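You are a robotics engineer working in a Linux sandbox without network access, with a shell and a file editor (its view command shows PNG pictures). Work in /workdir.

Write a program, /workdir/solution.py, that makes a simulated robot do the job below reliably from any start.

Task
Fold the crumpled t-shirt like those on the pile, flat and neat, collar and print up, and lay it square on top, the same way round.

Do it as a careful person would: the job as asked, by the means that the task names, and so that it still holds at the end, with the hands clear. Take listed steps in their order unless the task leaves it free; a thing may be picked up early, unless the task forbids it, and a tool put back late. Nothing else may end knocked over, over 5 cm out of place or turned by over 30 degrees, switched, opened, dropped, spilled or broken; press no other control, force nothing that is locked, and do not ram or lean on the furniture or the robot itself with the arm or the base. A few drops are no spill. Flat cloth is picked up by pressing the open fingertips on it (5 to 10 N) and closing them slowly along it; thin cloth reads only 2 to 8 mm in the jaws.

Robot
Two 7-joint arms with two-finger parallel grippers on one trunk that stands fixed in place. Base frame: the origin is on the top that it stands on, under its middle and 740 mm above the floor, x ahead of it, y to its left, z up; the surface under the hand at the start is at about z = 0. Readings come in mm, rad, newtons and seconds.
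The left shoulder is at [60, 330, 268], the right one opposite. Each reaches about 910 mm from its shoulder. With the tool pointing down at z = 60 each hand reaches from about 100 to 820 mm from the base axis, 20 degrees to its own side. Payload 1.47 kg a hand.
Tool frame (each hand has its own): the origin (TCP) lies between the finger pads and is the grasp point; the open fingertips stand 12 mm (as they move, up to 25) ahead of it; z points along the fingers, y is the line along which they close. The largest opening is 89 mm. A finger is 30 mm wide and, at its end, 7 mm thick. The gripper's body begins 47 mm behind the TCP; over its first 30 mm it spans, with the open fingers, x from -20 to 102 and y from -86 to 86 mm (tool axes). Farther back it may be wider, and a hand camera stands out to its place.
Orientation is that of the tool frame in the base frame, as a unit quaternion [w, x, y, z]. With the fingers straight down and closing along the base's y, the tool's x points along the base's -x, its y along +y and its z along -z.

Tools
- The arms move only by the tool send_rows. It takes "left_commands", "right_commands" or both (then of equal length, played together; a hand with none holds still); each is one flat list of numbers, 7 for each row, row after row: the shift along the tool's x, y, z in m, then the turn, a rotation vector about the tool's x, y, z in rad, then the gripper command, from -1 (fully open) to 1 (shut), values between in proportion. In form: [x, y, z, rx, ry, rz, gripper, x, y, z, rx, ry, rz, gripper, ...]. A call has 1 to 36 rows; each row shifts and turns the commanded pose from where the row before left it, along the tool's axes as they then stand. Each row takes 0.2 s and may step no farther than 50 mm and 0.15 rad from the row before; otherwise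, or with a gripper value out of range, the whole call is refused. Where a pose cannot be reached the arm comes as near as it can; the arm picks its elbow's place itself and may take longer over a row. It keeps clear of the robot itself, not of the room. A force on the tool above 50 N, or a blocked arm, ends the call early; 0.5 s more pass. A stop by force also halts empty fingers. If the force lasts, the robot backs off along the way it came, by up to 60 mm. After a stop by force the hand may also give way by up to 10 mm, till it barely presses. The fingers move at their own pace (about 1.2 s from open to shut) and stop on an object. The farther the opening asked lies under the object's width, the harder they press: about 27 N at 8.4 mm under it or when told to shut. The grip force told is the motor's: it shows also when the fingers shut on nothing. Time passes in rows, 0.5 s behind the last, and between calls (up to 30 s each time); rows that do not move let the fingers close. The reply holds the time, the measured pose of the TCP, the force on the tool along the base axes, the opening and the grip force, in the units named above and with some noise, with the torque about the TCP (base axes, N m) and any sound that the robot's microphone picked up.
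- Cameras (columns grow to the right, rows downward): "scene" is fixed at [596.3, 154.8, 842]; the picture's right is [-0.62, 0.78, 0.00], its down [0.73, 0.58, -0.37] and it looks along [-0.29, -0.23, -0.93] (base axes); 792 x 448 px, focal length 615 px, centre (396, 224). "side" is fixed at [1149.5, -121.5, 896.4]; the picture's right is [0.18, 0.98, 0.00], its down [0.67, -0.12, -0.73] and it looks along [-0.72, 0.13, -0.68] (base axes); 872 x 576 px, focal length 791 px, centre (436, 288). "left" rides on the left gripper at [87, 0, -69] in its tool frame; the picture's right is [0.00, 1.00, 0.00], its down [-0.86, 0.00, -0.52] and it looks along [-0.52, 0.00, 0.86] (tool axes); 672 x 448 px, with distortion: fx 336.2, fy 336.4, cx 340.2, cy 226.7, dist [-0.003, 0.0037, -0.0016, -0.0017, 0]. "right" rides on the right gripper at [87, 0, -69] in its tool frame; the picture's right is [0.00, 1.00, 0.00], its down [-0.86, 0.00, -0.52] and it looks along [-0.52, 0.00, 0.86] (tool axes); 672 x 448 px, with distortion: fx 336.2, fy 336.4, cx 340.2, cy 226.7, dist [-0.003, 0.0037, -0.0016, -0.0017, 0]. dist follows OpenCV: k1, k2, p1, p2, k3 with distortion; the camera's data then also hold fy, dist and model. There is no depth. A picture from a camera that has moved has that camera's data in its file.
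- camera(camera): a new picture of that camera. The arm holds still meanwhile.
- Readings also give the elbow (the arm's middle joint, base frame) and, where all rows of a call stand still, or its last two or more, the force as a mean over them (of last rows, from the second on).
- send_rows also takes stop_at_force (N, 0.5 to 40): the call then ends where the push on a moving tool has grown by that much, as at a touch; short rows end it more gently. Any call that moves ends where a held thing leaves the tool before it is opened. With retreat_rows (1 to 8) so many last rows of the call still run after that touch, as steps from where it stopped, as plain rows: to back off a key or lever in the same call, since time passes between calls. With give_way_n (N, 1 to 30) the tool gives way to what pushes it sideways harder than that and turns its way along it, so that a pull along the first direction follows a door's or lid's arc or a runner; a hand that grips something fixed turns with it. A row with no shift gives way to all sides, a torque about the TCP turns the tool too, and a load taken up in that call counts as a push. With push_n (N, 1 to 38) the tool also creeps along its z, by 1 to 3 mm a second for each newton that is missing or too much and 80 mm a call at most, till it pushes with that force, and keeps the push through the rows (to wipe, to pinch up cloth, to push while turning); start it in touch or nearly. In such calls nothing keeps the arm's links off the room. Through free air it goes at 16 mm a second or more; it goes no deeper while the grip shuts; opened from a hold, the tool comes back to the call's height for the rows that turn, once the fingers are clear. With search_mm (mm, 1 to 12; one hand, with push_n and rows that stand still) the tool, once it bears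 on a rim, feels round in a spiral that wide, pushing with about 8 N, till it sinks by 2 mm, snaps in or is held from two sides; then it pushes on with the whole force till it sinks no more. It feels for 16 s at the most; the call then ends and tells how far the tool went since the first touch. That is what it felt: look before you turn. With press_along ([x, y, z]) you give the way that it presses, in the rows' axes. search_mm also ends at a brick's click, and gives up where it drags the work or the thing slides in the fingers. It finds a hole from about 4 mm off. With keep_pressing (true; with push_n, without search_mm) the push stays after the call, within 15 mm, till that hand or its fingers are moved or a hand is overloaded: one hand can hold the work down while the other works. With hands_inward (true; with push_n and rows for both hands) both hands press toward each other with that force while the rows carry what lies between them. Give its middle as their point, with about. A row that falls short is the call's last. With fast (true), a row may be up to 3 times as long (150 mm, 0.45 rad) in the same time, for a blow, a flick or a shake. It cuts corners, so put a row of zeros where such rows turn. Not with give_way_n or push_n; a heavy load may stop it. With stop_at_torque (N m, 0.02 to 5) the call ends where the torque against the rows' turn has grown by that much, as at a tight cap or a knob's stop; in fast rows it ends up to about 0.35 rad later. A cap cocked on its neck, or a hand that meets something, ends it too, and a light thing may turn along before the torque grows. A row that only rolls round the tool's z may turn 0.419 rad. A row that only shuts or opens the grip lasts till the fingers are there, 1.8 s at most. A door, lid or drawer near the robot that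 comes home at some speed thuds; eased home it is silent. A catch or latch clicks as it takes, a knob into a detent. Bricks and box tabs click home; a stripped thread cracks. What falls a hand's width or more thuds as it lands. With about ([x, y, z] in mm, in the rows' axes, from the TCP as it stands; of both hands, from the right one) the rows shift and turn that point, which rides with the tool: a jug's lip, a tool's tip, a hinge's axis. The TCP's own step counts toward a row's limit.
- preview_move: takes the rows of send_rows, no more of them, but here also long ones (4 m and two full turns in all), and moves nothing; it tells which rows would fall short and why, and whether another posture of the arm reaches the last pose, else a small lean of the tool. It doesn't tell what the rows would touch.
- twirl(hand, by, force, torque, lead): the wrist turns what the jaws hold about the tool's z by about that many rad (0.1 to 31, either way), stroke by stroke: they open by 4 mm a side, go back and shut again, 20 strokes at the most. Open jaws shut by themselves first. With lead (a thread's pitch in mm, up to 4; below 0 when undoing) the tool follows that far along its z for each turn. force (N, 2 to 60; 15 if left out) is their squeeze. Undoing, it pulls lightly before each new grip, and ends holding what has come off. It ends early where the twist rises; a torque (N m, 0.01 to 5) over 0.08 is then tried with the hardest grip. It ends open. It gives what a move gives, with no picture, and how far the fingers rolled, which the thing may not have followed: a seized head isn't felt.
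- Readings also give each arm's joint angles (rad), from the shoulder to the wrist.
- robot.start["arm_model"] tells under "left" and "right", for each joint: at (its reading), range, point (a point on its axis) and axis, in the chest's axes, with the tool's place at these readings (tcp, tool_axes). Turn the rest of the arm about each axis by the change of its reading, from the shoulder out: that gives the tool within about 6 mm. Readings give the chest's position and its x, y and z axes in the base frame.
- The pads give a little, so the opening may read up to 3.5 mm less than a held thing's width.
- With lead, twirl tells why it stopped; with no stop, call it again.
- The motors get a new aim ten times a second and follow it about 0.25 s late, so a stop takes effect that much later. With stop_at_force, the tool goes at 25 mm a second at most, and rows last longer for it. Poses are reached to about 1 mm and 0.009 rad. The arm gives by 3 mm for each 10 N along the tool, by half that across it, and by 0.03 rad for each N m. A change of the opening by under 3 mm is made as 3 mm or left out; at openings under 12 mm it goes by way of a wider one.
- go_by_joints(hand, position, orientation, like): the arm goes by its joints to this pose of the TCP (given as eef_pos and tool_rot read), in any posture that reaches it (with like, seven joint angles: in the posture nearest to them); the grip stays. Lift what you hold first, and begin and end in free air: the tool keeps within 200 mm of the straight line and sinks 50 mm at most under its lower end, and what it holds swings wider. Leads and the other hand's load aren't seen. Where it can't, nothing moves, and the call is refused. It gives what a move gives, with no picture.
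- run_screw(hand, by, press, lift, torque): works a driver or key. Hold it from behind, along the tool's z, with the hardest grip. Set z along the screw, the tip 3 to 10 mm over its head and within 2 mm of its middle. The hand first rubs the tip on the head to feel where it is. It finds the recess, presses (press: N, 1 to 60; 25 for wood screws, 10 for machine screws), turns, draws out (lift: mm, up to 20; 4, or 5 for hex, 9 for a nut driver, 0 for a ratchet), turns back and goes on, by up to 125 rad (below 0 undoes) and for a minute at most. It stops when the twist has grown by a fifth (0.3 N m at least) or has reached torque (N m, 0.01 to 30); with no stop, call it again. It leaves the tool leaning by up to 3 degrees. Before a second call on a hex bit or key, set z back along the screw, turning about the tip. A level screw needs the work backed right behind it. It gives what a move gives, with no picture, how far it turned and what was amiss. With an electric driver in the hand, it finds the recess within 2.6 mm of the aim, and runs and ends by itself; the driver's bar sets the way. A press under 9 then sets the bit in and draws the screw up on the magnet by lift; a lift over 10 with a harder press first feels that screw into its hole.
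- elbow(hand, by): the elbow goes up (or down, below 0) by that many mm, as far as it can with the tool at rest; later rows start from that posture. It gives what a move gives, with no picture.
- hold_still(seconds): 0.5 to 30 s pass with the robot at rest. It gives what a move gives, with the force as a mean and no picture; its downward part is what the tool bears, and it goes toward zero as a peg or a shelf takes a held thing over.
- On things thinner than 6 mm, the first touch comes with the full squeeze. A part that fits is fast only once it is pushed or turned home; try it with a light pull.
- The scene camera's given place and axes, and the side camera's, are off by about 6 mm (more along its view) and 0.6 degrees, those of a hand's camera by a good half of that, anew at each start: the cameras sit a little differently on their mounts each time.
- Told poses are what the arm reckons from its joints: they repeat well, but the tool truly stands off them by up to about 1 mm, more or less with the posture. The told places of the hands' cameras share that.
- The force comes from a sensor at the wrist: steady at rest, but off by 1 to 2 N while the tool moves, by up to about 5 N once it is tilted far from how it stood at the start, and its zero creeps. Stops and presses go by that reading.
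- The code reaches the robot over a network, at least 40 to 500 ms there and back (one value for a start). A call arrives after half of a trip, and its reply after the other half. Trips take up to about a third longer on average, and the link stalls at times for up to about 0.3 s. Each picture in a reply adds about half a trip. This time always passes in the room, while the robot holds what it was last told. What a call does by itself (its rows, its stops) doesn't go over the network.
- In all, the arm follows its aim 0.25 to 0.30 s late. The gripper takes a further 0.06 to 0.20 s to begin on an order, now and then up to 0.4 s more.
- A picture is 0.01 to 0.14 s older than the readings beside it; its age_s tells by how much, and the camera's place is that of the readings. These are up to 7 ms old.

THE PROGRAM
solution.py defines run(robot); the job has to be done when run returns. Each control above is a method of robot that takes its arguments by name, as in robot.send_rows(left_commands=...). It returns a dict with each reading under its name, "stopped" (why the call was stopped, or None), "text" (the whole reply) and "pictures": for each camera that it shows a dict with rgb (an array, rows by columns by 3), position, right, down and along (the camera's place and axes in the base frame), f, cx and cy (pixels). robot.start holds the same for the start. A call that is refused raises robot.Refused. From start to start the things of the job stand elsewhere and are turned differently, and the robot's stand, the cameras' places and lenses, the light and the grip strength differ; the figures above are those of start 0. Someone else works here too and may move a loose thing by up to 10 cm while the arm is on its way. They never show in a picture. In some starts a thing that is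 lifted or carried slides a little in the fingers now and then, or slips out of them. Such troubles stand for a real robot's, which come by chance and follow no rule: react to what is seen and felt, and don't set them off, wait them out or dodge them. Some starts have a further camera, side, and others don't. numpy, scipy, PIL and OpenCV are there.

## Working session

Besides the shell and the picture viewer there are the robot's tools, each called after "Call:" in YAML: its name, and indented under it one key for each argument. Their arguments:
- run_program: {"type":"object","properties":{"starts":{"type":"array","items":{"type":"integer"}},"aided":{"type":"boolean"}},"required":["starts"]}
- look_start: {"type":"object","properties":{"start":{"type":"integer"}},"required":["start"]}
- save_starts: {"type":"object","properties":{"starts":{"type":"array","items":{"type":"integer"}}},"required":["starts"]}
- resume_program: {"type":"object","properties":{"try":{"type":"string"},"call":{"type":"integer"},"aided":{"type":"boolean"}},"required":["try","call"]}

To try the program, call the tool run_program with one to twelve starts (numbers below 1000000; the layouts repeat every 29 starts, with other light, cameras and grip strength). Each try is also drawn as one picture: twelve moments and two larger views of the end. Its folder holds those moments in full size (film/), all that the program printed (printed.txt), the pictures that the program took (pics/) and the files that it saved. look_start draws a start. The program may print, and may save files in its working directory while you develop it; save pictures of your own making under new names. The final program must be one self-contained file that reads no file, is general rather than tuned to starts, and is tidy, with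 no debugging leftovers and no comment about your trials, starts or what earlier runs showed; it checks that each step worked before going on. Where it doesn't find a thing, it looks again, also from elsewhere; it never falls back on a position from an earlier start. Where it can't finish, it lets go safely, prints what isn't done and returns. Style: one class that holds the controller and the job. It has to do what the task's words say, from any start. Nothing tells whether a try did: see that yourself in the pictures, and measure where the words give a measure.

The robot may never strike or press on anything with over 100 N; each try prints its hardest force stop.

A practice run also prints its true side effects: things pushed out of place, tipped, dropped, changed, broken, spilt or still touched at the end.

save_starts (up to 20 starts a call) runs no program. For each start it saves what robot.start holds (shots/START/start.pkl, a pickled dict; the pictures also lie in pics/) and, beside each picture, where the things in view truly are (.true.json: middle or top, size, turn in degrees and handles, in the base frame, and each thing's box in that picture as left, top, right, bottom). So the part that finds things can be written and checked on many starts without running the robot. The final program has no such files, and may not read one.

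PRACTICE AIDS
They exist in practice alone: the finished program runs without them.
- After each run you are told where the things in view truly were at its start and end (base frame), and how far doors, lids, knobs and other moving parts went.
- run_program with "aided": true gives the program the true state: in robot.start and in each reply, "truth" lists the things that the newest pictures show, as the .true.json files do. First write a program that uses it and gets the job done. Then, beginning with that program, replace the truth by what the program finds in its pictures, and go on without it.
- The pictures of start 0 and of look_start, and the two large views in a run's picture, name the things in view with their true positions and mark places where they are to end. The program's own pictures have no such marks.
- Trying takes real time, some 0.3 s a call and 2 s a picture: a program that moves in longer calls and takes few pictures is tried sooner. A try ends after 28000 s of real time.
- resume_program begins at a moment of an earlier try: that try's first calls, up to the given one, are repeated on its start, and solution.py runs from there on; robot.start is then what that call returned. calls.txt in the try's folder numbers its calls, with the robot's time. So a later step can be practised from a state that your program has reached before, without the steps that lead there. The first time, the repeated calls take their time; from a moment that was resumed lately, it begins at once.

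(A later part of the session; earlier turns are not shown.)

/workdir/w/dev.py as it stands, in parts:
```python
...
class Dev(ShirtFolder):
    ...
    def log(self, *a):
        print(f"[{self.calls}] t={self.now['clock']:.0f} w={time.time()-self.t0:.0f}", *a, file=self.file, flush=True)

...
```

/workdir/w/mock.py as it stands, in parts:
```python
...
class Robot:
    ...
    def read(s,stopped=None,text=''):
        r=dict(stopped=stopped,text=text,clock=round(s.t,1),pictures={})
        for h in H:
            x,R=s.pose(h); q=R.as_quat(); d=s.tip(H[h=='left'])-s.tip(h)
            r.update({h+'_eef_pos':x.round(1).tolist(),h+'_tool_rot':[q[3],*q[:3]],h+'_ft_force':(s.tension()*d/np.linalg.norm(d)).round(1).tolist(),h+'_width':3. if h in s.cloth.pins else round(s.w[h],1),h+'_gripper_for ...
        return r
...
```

View /tmp/a.png

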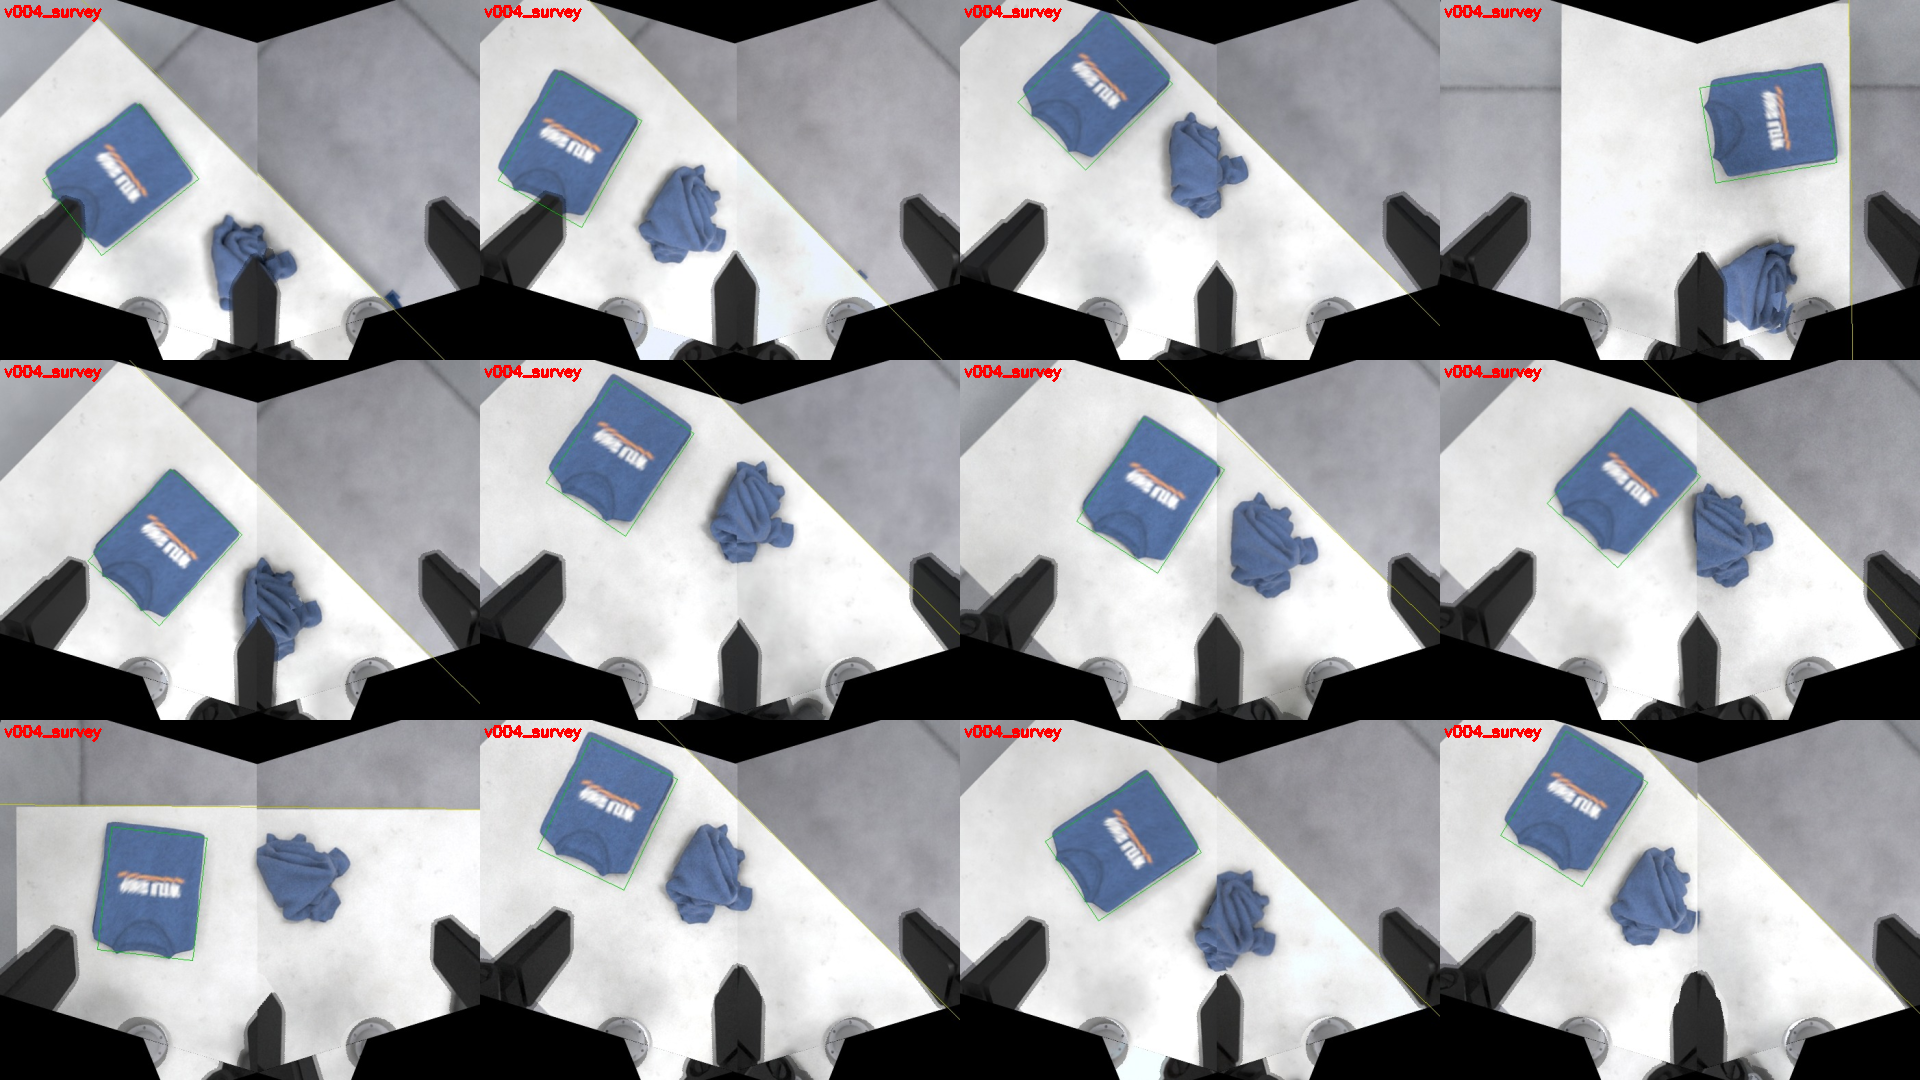

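View /tmp/m.png

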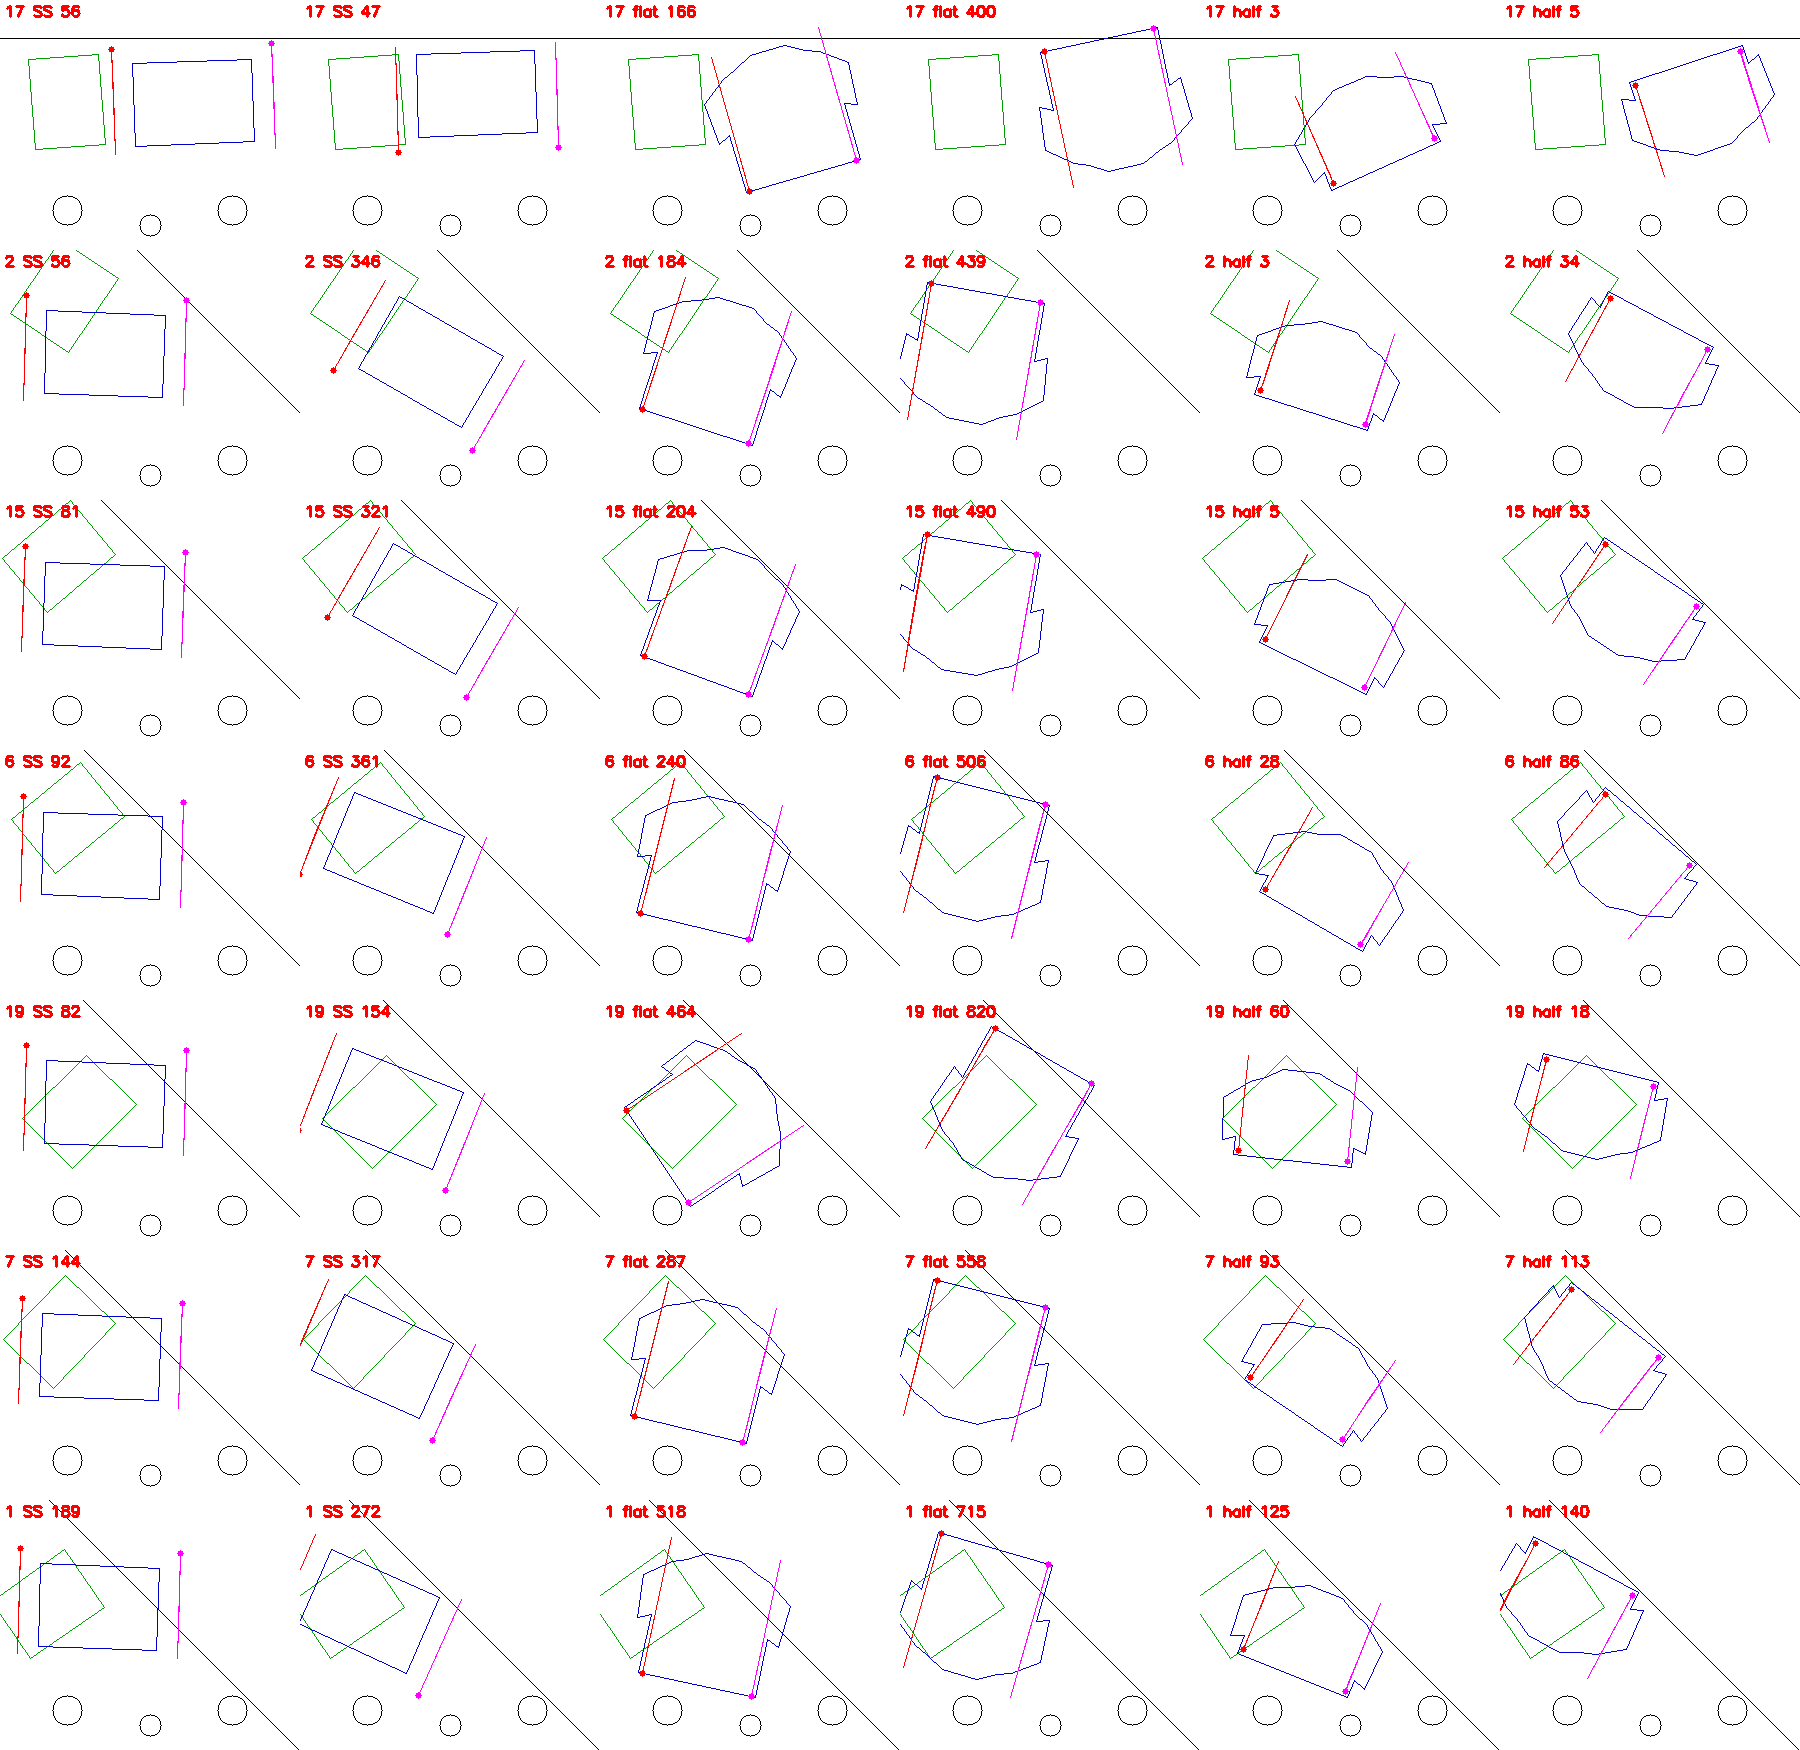

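```bash
cd /workdir; grep -v "^\[.*\] t=.* w=[0-9]*      " runs/010_start0/log.txt | cut -c1-260 | head -70; grep -n "def take_heap" -A28 w/exp1.py
```

```text
[0] t=0 w=0 variant {'beside': False, 'hand': 'left', 'way': 'S', 'w': 42, 'lean': 15, 'first': -1, 'f': 7, 'edge': False, 'drag': 40, 'in': 18}
[0] t=0 w=0    truth  [[642, 92, 2], [561, 6, 2], [657, -63, 1], [590, 100, 1]] [458, -79, 2] 0.14
[1] t=4 w=3     go_by_joints  |l [374, 237, 520] w=88.8 F=[0.3, -0.5, -0.3] q=[0.3, -0.8, 0.0, 2.0, 0.0, 1.4, -0.0] |r [373, -122, 324] w=88.8 F=[-0.2, 0.0, 0.0] q=[1.1, -0.4, -0.4, 2.0, -0.1, 1.5, -2.4]
[2] t=8 w=6     go_by_joints  |l [374, 237, 520] w=88.8 F=[0.4, -0.5, -0.3] q=[0.3, -0.8, 0.0, 2.0, 0.0, 1.4, -0.0] |r [374, -237, 520] w=88.8 F=[0.2, 0.0, 0.5] q=[0.3, -0.8, 0.0, 2.0, 0.0, 1.4, -0.0]
[3] t=8 w=8    truth left [[642, 92, 2], [561, 6, 2], [657, -63, 1], [590, 100, 1]] [458, -79, 2] 0.14
[4] t=8 w=9    truth right [[642, 92, 2], [561, 6, 2], [657, -63, 1], [590, 100, 1]] [458, -79, 2] 0.14
[5] t=12 w=21     send_rows  |l [551, 38, 47] w=57.9 F=[-0.2, -0.8, 1.7] q=[0.4, 0.5, 0.2, 1.8, -0.1, 0.8, 0.1] |r [389, -408, 469] w=88.8 F=[0.0, 0.0, -0.1] q=[0.0, -0.8, -0.1, 2.2, -0.2, 1.3, 0.1]
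[6] t=14 w=78     send_rows  |l [550, 39, 46] w=8.8 F=[0.0, -0.5, 1.1] q=[0.4, 0.5, 0.2, 1.8, -0.1, 0.8, 0.1] |r [389, -408, 470] w=88.8 F=[0.0, 0.1, 0.1] q=[0.0, -0.8, -0.1, 2.2, -0.2, 1.3, 0.1]
[7] t=20 w=169     send_rows  |l [447, -124, 799] w=8.3 F=[0.8, -0.6, -1.9] q=[0.5, -0.0, 0.4, 1.1, 0.0, 0.7, 0.0] |r [385, -505, 500] w=88.8 F=[0.0, 0.2, 0.1] q=[1.1, -1.2, -1.3, 1.6, 0.4, 1.8, -1.3]
[8] t=20 w=174    truth right [[547, -106, 517], [505, -157, 562], [409, -204, 415], [498, -77, 457]] [350, -160, 499] 0.09
[8] t=20 w=174 LENGTH 432.0
[9] t=20 w=181    truth side [[549, -102, 518], [507, -154, 563], [416, -198, 413], [500, -72, 458]] [354, -159, 498] 0.09
[9] t=20 w=181 SIDE hang
[10] t=28 w=258     send_rows  |l [446, 190, 195] w=8.0 F=[-0.1, -0.1, -0.4] q=[0.2, -0.2, 0.1, 2.3, 0.0, 1.1, -0.0] |r [388, -214, 329] w=88.8 F=[-0.1, 0.1, 0.1] q=[0.1, -0.9, 0.1, 2.6, 0.2, 1.0, -0.2]
[11] t=28 w=264    truth right [[410, 167, 6], [481, 142, 2], [449, -18, 1], [400, 180, 1]] [346, 76, 2] 0.14
[11] t=28 w=264 PINCH {'right': [430.0, -29.0, 3.0, 82.0, 0.0, 0.0]} gap 99
[12] t=31 w=302     send_rows  |l [447, 189, 196] w=8.0 F=[-0.1, -0.1, -0.5] q=[0.2, -0.2, 0.1, 2.3, 0.0, 1.1, -0.0] |r [431, -28, 21] w=41.6 F=[-0.2, 0.1, 0.3] q=[0.3, 0.3, 0.3, 2.2, -0.2, 0.6, -0.6]
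[13] t=36 w=376     send_rows  |l [447, 189, 196] w=8.0 F=[-0.1, -0.1, -0.5] q=[0.2, -0.2, 0.1, 2.3, 0.0, 1.1, -0.0] |r [431, -27, 3] w=4.5 F=[-1.2, -0.2, 6.9] q=[0.4, 0.4, 0.3, 2.2, -0.2, 0.6, -0.6]
[14] t=36 w=384    truth right [[410, 167, 6], [481, 142, 2], [438, -17, 0], [400, 180, 1]] [346, 75, 2] 0.13
[15] t=39 w=426     send_rows  |l [447, 189, 196] w=69.6 F=[-0.1, -0.2, -0.3] q=[0.2, -0.2, 0.1, 2.3, 0.0, 1.1, -0.0] |r [431, -27, 3] w=4.5 F=[-1.2, -0.1, 6.9] q=[0.4, 0.4, 0.3, 2.2, -0.2, 0.6, -0.6]
[16] t=44 w=502     send_rows  |l [386, 335, 500] w=88.8 F=[1.0, -0.4, -0.2] q=[0.3, -0.5, -0.9, 2.1, 1.0, 1.8, -1.8] |r [446, -42, 797] w=4.5 F=[-0.1, 0.0, -1.0] q=[0.2, -0.2, 0.3, 1.1, 0.2, 1.1, -0.1]
[17] t=44 w=508    truth left [[448, -79, 93], [542, -79, 329], [457, -44, 800], [425, 61, 151]] [411, -106, 463] 0.08
[17] t=44 w=508 LENGTH 740.0
[18] t=44 w=514    truth side [[447, -77, 93], [541, -80, 329], [457, -44, 800], [426, 64, 152]] [413, -105, 463] 0.08
[18] t=44 w=514 SIDE hang
[19] t=52 w=597     send_rows  |l [394, 52, 331] w=88.8 F=[0.1, -0.4, -0.1] q=[-0.1, -0.8, 0.6, 2.4, 0.7, 0.9, -0.5] |r [444, -565, 331] w=4.5 F=[-0.1, 0.0, -0.5] q=[-0.3, -0.1, -0.2, 1.8, -0.0, 1.5, 0.0]
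[20] t=52 w=602    truth left [[455, -192, 11], [454, -428, 1], [448, -575, 321], [489, -120, 22]] [417, -449, 17] 0.19
[20] t=52 w=602 PINCH {'left': [505.0, -147.0, 3.0, -88.0, 0.0, -0.0]} gap 176
[21] t=55 w=644     send_rows  |l [506, -146, 19] w=42.4 F=[-0.1, 0.1, 0.3] q=[0.3, 1.0, 0.8, 1.3, -0.7, 1.1, -0.4] |r [444, -565, 332] w=4.5 F=[-0.1, 0.3, -0.6] q=[-0.3, -0.1, -0.2, 1.8, -0.0, 1.5, 0.0]
[22] t=65 w=811     send_rows  |l [506, -147, 4] w=8.8 F=[-1.5, 0.4, 7.2] q=[0.3, 1.0, 0.8, 1.3, -0.7, 1.1, -0.4] |r [444, -565, 332] w=4.5 F=[-0.1, 0.2, -0.6] q=[-0.3, -0.1, -0.2, 1.8, -0.0, 1.5, 0.0]
[23] t=65 w=821    truth left [[455, -189, 5], [454, -428, 1], [447, -575, 321], [500, -117, 8]] [417, -448, 18] 0.19
[24] t=67 w=863     send_rows  |l [504, -146, 200] w=5.1 F=[0.3, -0.1, -0.9] q=[0.4, 0.8, 0.8, 1.1, -0.6, 1.4, -0.4] |r [444, -565, 331] w=4.5 F=[0.0, 0.3, -0.6] q=[-0.3, -0.1, -0.2, 1.8, -0.0, 1.5, 0.0]
[25] t=74 w=1048     send_rows  |l [495, 196, 499] w=5.1 F=[0.0, -1.8, -0.9] q=[-0.1, 0.1, 0.4, 1.1, -0.0, 1.9, 1.9] |r [495, -365, 499] w=4.5 F=[-0.2, 1.6, -0.7] q=[-0.1, 0.1, 0.0, 1.1, 0.0, 2.0, 1.5]
[26] t=76 w=1083     send_rows stopped in row 2 (left hand): the force on the tool changed by as much as was asked; the commanded pose now lies on the row's line, as far along as the tool got |l [495, 221, 499] w=5.1 F=[0.2, -4.4, -0.9] q=[-0.1, 0.1, 0.4, 1.1,
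[26] t=76 w=1083 TAUT at 613.447428599528
[27] t=76 w=1089    truth side [[488, 150, 37], [489, -284, 47], [487, -395, 493], [496, 194, 501]] [474, -55, 371] 0.12
[27] t=76 w=1089 SIDE diagonal
[27] t=76 w=1089 HEM in right span 591.447428599528
[28] t=81 w=1162     send_rows  |l [286, 213, 149] w=5.1 F=[0.0, -2.2, -0.5] q=[0.2, -0.9, 0.5, 2.9, 0.3, 1.0, 1.9] |r [285, -382, 150] w=4.5 F=[-0.3, 2.1, -0.4] q=[-0.2, -0.9, -0.1, 2.9, -0.0, 1.1, 1.3]
[29] t=81 w=1170    truth left [[602, 153, 1], [646, -287, 15], [276, -385, 144], [287, 185, 151]] [262, -53, 8] 0.54
[30] t=81 w=1179    truth right [[602, 153, 1], [646, -287, 15], [277, -385, 144], [288, 185, 151]] [263, -53, 8] 0.54
[31] t=83 w=1210     send_rows  |l [286, 214, 150] w=60.0 F=[-0.1, -0.8, -0.5] q=[0.1, -0.9, 0.5, 2.9, 0.3, 1.0, 1.9] |r [285, -382, 150] w=4.5 F=[-0.2, 0.8, -0.2] q=[-0.2, -0.9, -0.1, 2.9, -0.0, 1.1, 1.3]
[32] t=85 w=1233     send_rows  |l [276, 211, 239] w=60.0 F=[-0.1, -1.1, -1.1] q=[0.1, -1.0, 0.4, 2.7, 0.2, 1.3, 1.9] |r [285, -382, 150] w=4.5 F=[-0.2, 0.9, 0.0] q=[-0.2, -0.9, -0.1, 2.9, -0.0, 1.1, 1.3]
[33] t=89 w=1310     send_rows  |l [552, 30, 400] w=88.8 F=[-0.2, -0.4, -0.1] q=[0.4, -0.1, 0.1, 1.8, 0.0, 0.9, -0.0] |r [285, -382, 150] w=4.5 F=[-0.3, 0.3, -0.2] q=[-0.2, -0.9, -0.1, 2.9, -0.0, 1.1, 1.3]
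[34] t=89 w=1317    truth left [[591, 157, 2], [649, -286, 15], [277, -385, 143], [406, 208, 10]] [249, -89, 2] 0.54
[34] t=89 w=1317 PINCH {'left': [631.0, -256.0, 3.0, -20.0, 42.0, -15.0]} gap 151
[35] t=93 w=1378     send_rows  |l [632, -257, 29] w=41.6 F=[0.3, -0.6, -0.3] q=[0.9, 1.1, -0.2, 1.1, -0.8, 0.3, 1.3] |r [285, -382, 150] w=4.5 F=[-0.2, 0.4, -0.2] q=[-0.2, -0.9, -0.1, 2.9, -0.0, 1.1, 1.3]
[36] t=101 w=1511     send_rows  |l [634, -258, 13] w=2.4 F=[-0.3, 0.7, 6.8] q=[1.0, 1.2, -0.2, 1.1, -0.8, 0.3, 1.3] |r [285, -382, 150] w=4.5 F=[-0.2, 0.3, 0.0] q=[-0.2, -0.9, -0.1, 2.9, -0.0, 1.1, 1.3]
[37] t=101 w=1517    truth side [[590, 152, 2], [632, -295, 14], [277, -385, 143], [406, 208, 11]] [248, -90, 2] 0.55
[37] t=101 w=1517 SIDE sleeve
[38] t=103 w=1545     send_rows  |l [633, -257, 153] w=2.4 F=[0.3, -0.5, -0.5] q=[0.9, 0.9, -0.1, 1.2, -0.7, 0.5, 1.1] |r [285, -382, 300] w=4.5 F=[-0.2, 0.5, -0.9] q=[-0.2, -0.9, -0.1, 2.5, 0.0, 1.5, 1.4]
[39] t=107 w=1606     send_rows  |l [473, 105, 661] w=2.4 F=[0.1, -0.6, -0.8] q=[0.5, -0.1, 0.0, 1.1, -0.0, 1.5, 0.9] |r [475, -274, 660] w=4.5 F=[0.4, 0.3, -0.7] q=[0.1, -0.2, 0.0, 1.1, 0.0, 1.7, 0.6]
[40] t=111 w=1649     send_rows stopped in row 4 (left hand): the force on the tool changed by as much as was asked; the commanded pose now lies on the row's line, as far along as the tool got |l [472, 173, 660] w=2.4 F=[0.5, -4.1, -0.8] q=[0.4, -0.2, -0.1, 1.
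[40] t=111 w=1649 TAUT at 514.3665560693926
[41] t=111 w=1653    truth side [[506, 168, 233], [485, 170, 611], [480, -352, 654], [427, -151, 54]] [507, -304, 305] 0.13
[41] t=111 w=1653 SIDE side hold
[41] t=111 w=1653 SIDE span 492.3665560693926
[42] t=118 w=1739     send_rows  |l [301, 160, 51] w=1.9 F=[0.0, -1.3, -0.1] q=[0.5, -0.4, 0.2, 2.9, -0.2, 0.5, 1.2] |r [297, -327, 51] w=4.5 F=[-0.3, 1.1, -0.1] q=[0.0, -0.4, -0.0, 2.9, -0.0, 0.8, 0.6]
[43] t=120 w=1756     send_rows  |l [301, 161, 51] w=50.4 F=[0.0, -0.3, 0.0] q=[0.5, -0.4, 0.2, 2.9, -0.2, 0.5, 1.2] |r [298, -326, 51] w=50.4 F=[-0.1, 0.2, 0.0] q=[0.0, -0.4, -0.0, 2.9, -0.0, 0.8, 0.6]
[44] t=122 w=1770     send_rows  |l [293, 157, 141] w=50.4 F=[0.0, -0.5, -0.1] q=[0.6, -0.6, 0.1, 2.8, -0.1, 0.9, 1.2] |r [306, -325, 141] w=50.4 F=[-0.5, 0.2, 0.0] q=[0.0, -0.6, -0.0, 2.8, -0.0, 1.1, 0.6]
[45] t=124 w=1780     send_rows  |l [383, 129, 435] w=88.8 F=[0.0, -0.5, -0.1] q=[0.9, -0.8, -0.2, 2.2, -0.2, 1.1, 0.2] |r [378, -289, 435] w=88.8 F=[-0.1, 0.0, 0.0] q=[0.3, -0.9, -0.1, 2.3, -0.1, 1.2, 0.1]
[46] t=124 w=1781    truth left [[612, 198, 3], [300, 133, 5], [333, -337, 24], [759, -171, -55]] [556, -323, 3] 0.67
[47] t=124 w=1783    truth right [[612, 198, 3], [300, 133, 5], [333, -337, 24], [759, -171, -55]] [556, -323, 3] 0.67
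[48] t=124 w=1785    truth side [[612, 198, 3], [300, 133, 5], [333, -337, 24], [759, -171, -55]] [556, -323, 3] 0.67
[48] t=124 w=1785 SIDE drape1
[48] t=124 w=1785 FRAME [612. 198.] [ 0.2789704 -0.9602997] [-0.9602997 -0.2789704] False
[48] t=124 w=1785 PINCH {'left': [597.0, 177.0, 3.0, -74.0, 0.0, -0.0], 'right': [716.0, -231.0, 3.0, -74.0, 0.0, -0.0]} gap 214
[49] t=130 w=1800     send_rows  |l [595, 176, 18] w=41.9 F=[-0.4, -0.3, 0.0] q=[0.8, 0.6, -0.6, 1.9, 0.4, 0.8, -1.3] |r [718, -231, 21] w=41.9 F=[-0.2, -0.2, -0.2] q=[0.2, 0.9, -0.0, 1.3, 0.0, 1.0, 1.4]
[50] t=140 w=1904     send_rows  |l [598, 176, 2] w=3.2 F=[-0.3, 0.4, 6.2] q=[0.8, 0.7, -0.5, 1.8, 0.5, 0.8, -1.3] |r [721, -230, 3] w=3.5 F=[-1.1, 0.2, 7.0] q=[0.2, 0.9, -0.0, 1.3, 0.0, 1.0, 1.4]
[51] t=140 w=1909    truth left [[595, 196, 1], [301, 133, 5], [333, -337, 24], [760, -183, -48]] [555, -323, 3] 0.66
```

```bash
cd /workdir; python3 - <<'E'
import glob,re,json
for f in sorted(glob.glob('runs/010_*/log.txt')):
    L=open(f).read().split('\n'); print(f, re.search(r"'hand': '(\w+)'",L[0]).group(1))
    n=0
    for i,l in enumerate(L):
        if 'LENGTH' in l or 'TAUT' in l:
            t=[x for x in L[i-1:i+2] if 'truth' in x][0]
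            c=json.loads(t[t.index('[['):t.index(']]')+2]); print('   ',l.split(' ',3)[3][:20],[p[2] for p in c]); n+=1
            if n>=3: break
E
```

```text
runs/010_start0/log.txt left
    LENGTH 432.0 [517, 562, 415, 457]
    LENGTH 740.0 [93, 329, 800, 151]
    TAUT at 613.44742859 [37, 47, 493, 501]
runs/010_start13/log.txt right
    LENGTH 436.0 [572, 541, 369, 497]
    LENGTH 692.0 [363, 186, 288, 768]
    TAUT at 650.08978284 [191, 494, 139, 467]
runs/010_start17/log.txt left
    LENGTH 380.0 [534, 621, 485, 451]
    LENGTH 740.0 [79, 297, 786, 157]
    TAUT at 683.63357489 [4, 12, 486, 1]
runs/010_start23/log.txt left
    LENGTH 420.0 [518, 566, 419, 454]
    LENGTH 740.0 [82, 320, 776, 140]
    TAUT at 662.12336537 [2, 4, 489, 494]
runs/010_start26/log.txt left
    LENGTH 424.0 [522, 527, 409, 462]
    LENGTH 716.0 [105, 343, 787, 165]
    TAUT at 635.77354768 [472, 200, 497, 102]
runs/010_start29/log.txt right
runs/010_start42/log.txt left
    LENGTH 384.0 [524, 605, 457, 452]
    LENGTH 740.0 [67, 283, 779, 141]
    TAUT at 707.16280822 [502, 202, 498, 99]
runs/010_start46/log.txt left
    LENGTH 380.0 [529, 609, 462, 448]
    LENGTH 740.0 [48, 272, 780, 133]
    TAUT at 633.00880330 [3, 2, 496, 494]
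runs/010_start52/log.txt left
    LENGTH 404.0 [532, 606, 434, 453]
    LENGTH 740.0 [72, 295, 777, 152]
    TAUT at 693.99813434 [503, 215, 492, 91]
runs/010_start55/log.txt left
    LENGTH 444.0 [514, 564, 419, 463]
    LENGTH 676.0 [93, 334, 779, 167]
    TAUT at 681.34329308 [509, 465, 501, 60]
runs/010_start58/log.txt left
    LENGTH 428.0 [519, 569, 420, 460]
    LENGTH 736.0 [105, 335, 802, 171]
    TAUT at 639.21634252 [10, 33, 497, 496]
runs/010_start81/log.txt left
    LENGTH 388.0 [533, 610, 454, 453]
    LENGTH 740.0 [2, 212, 789, 79]
    TAUT at 698.07117346 [19, 2, 508, 497]
```

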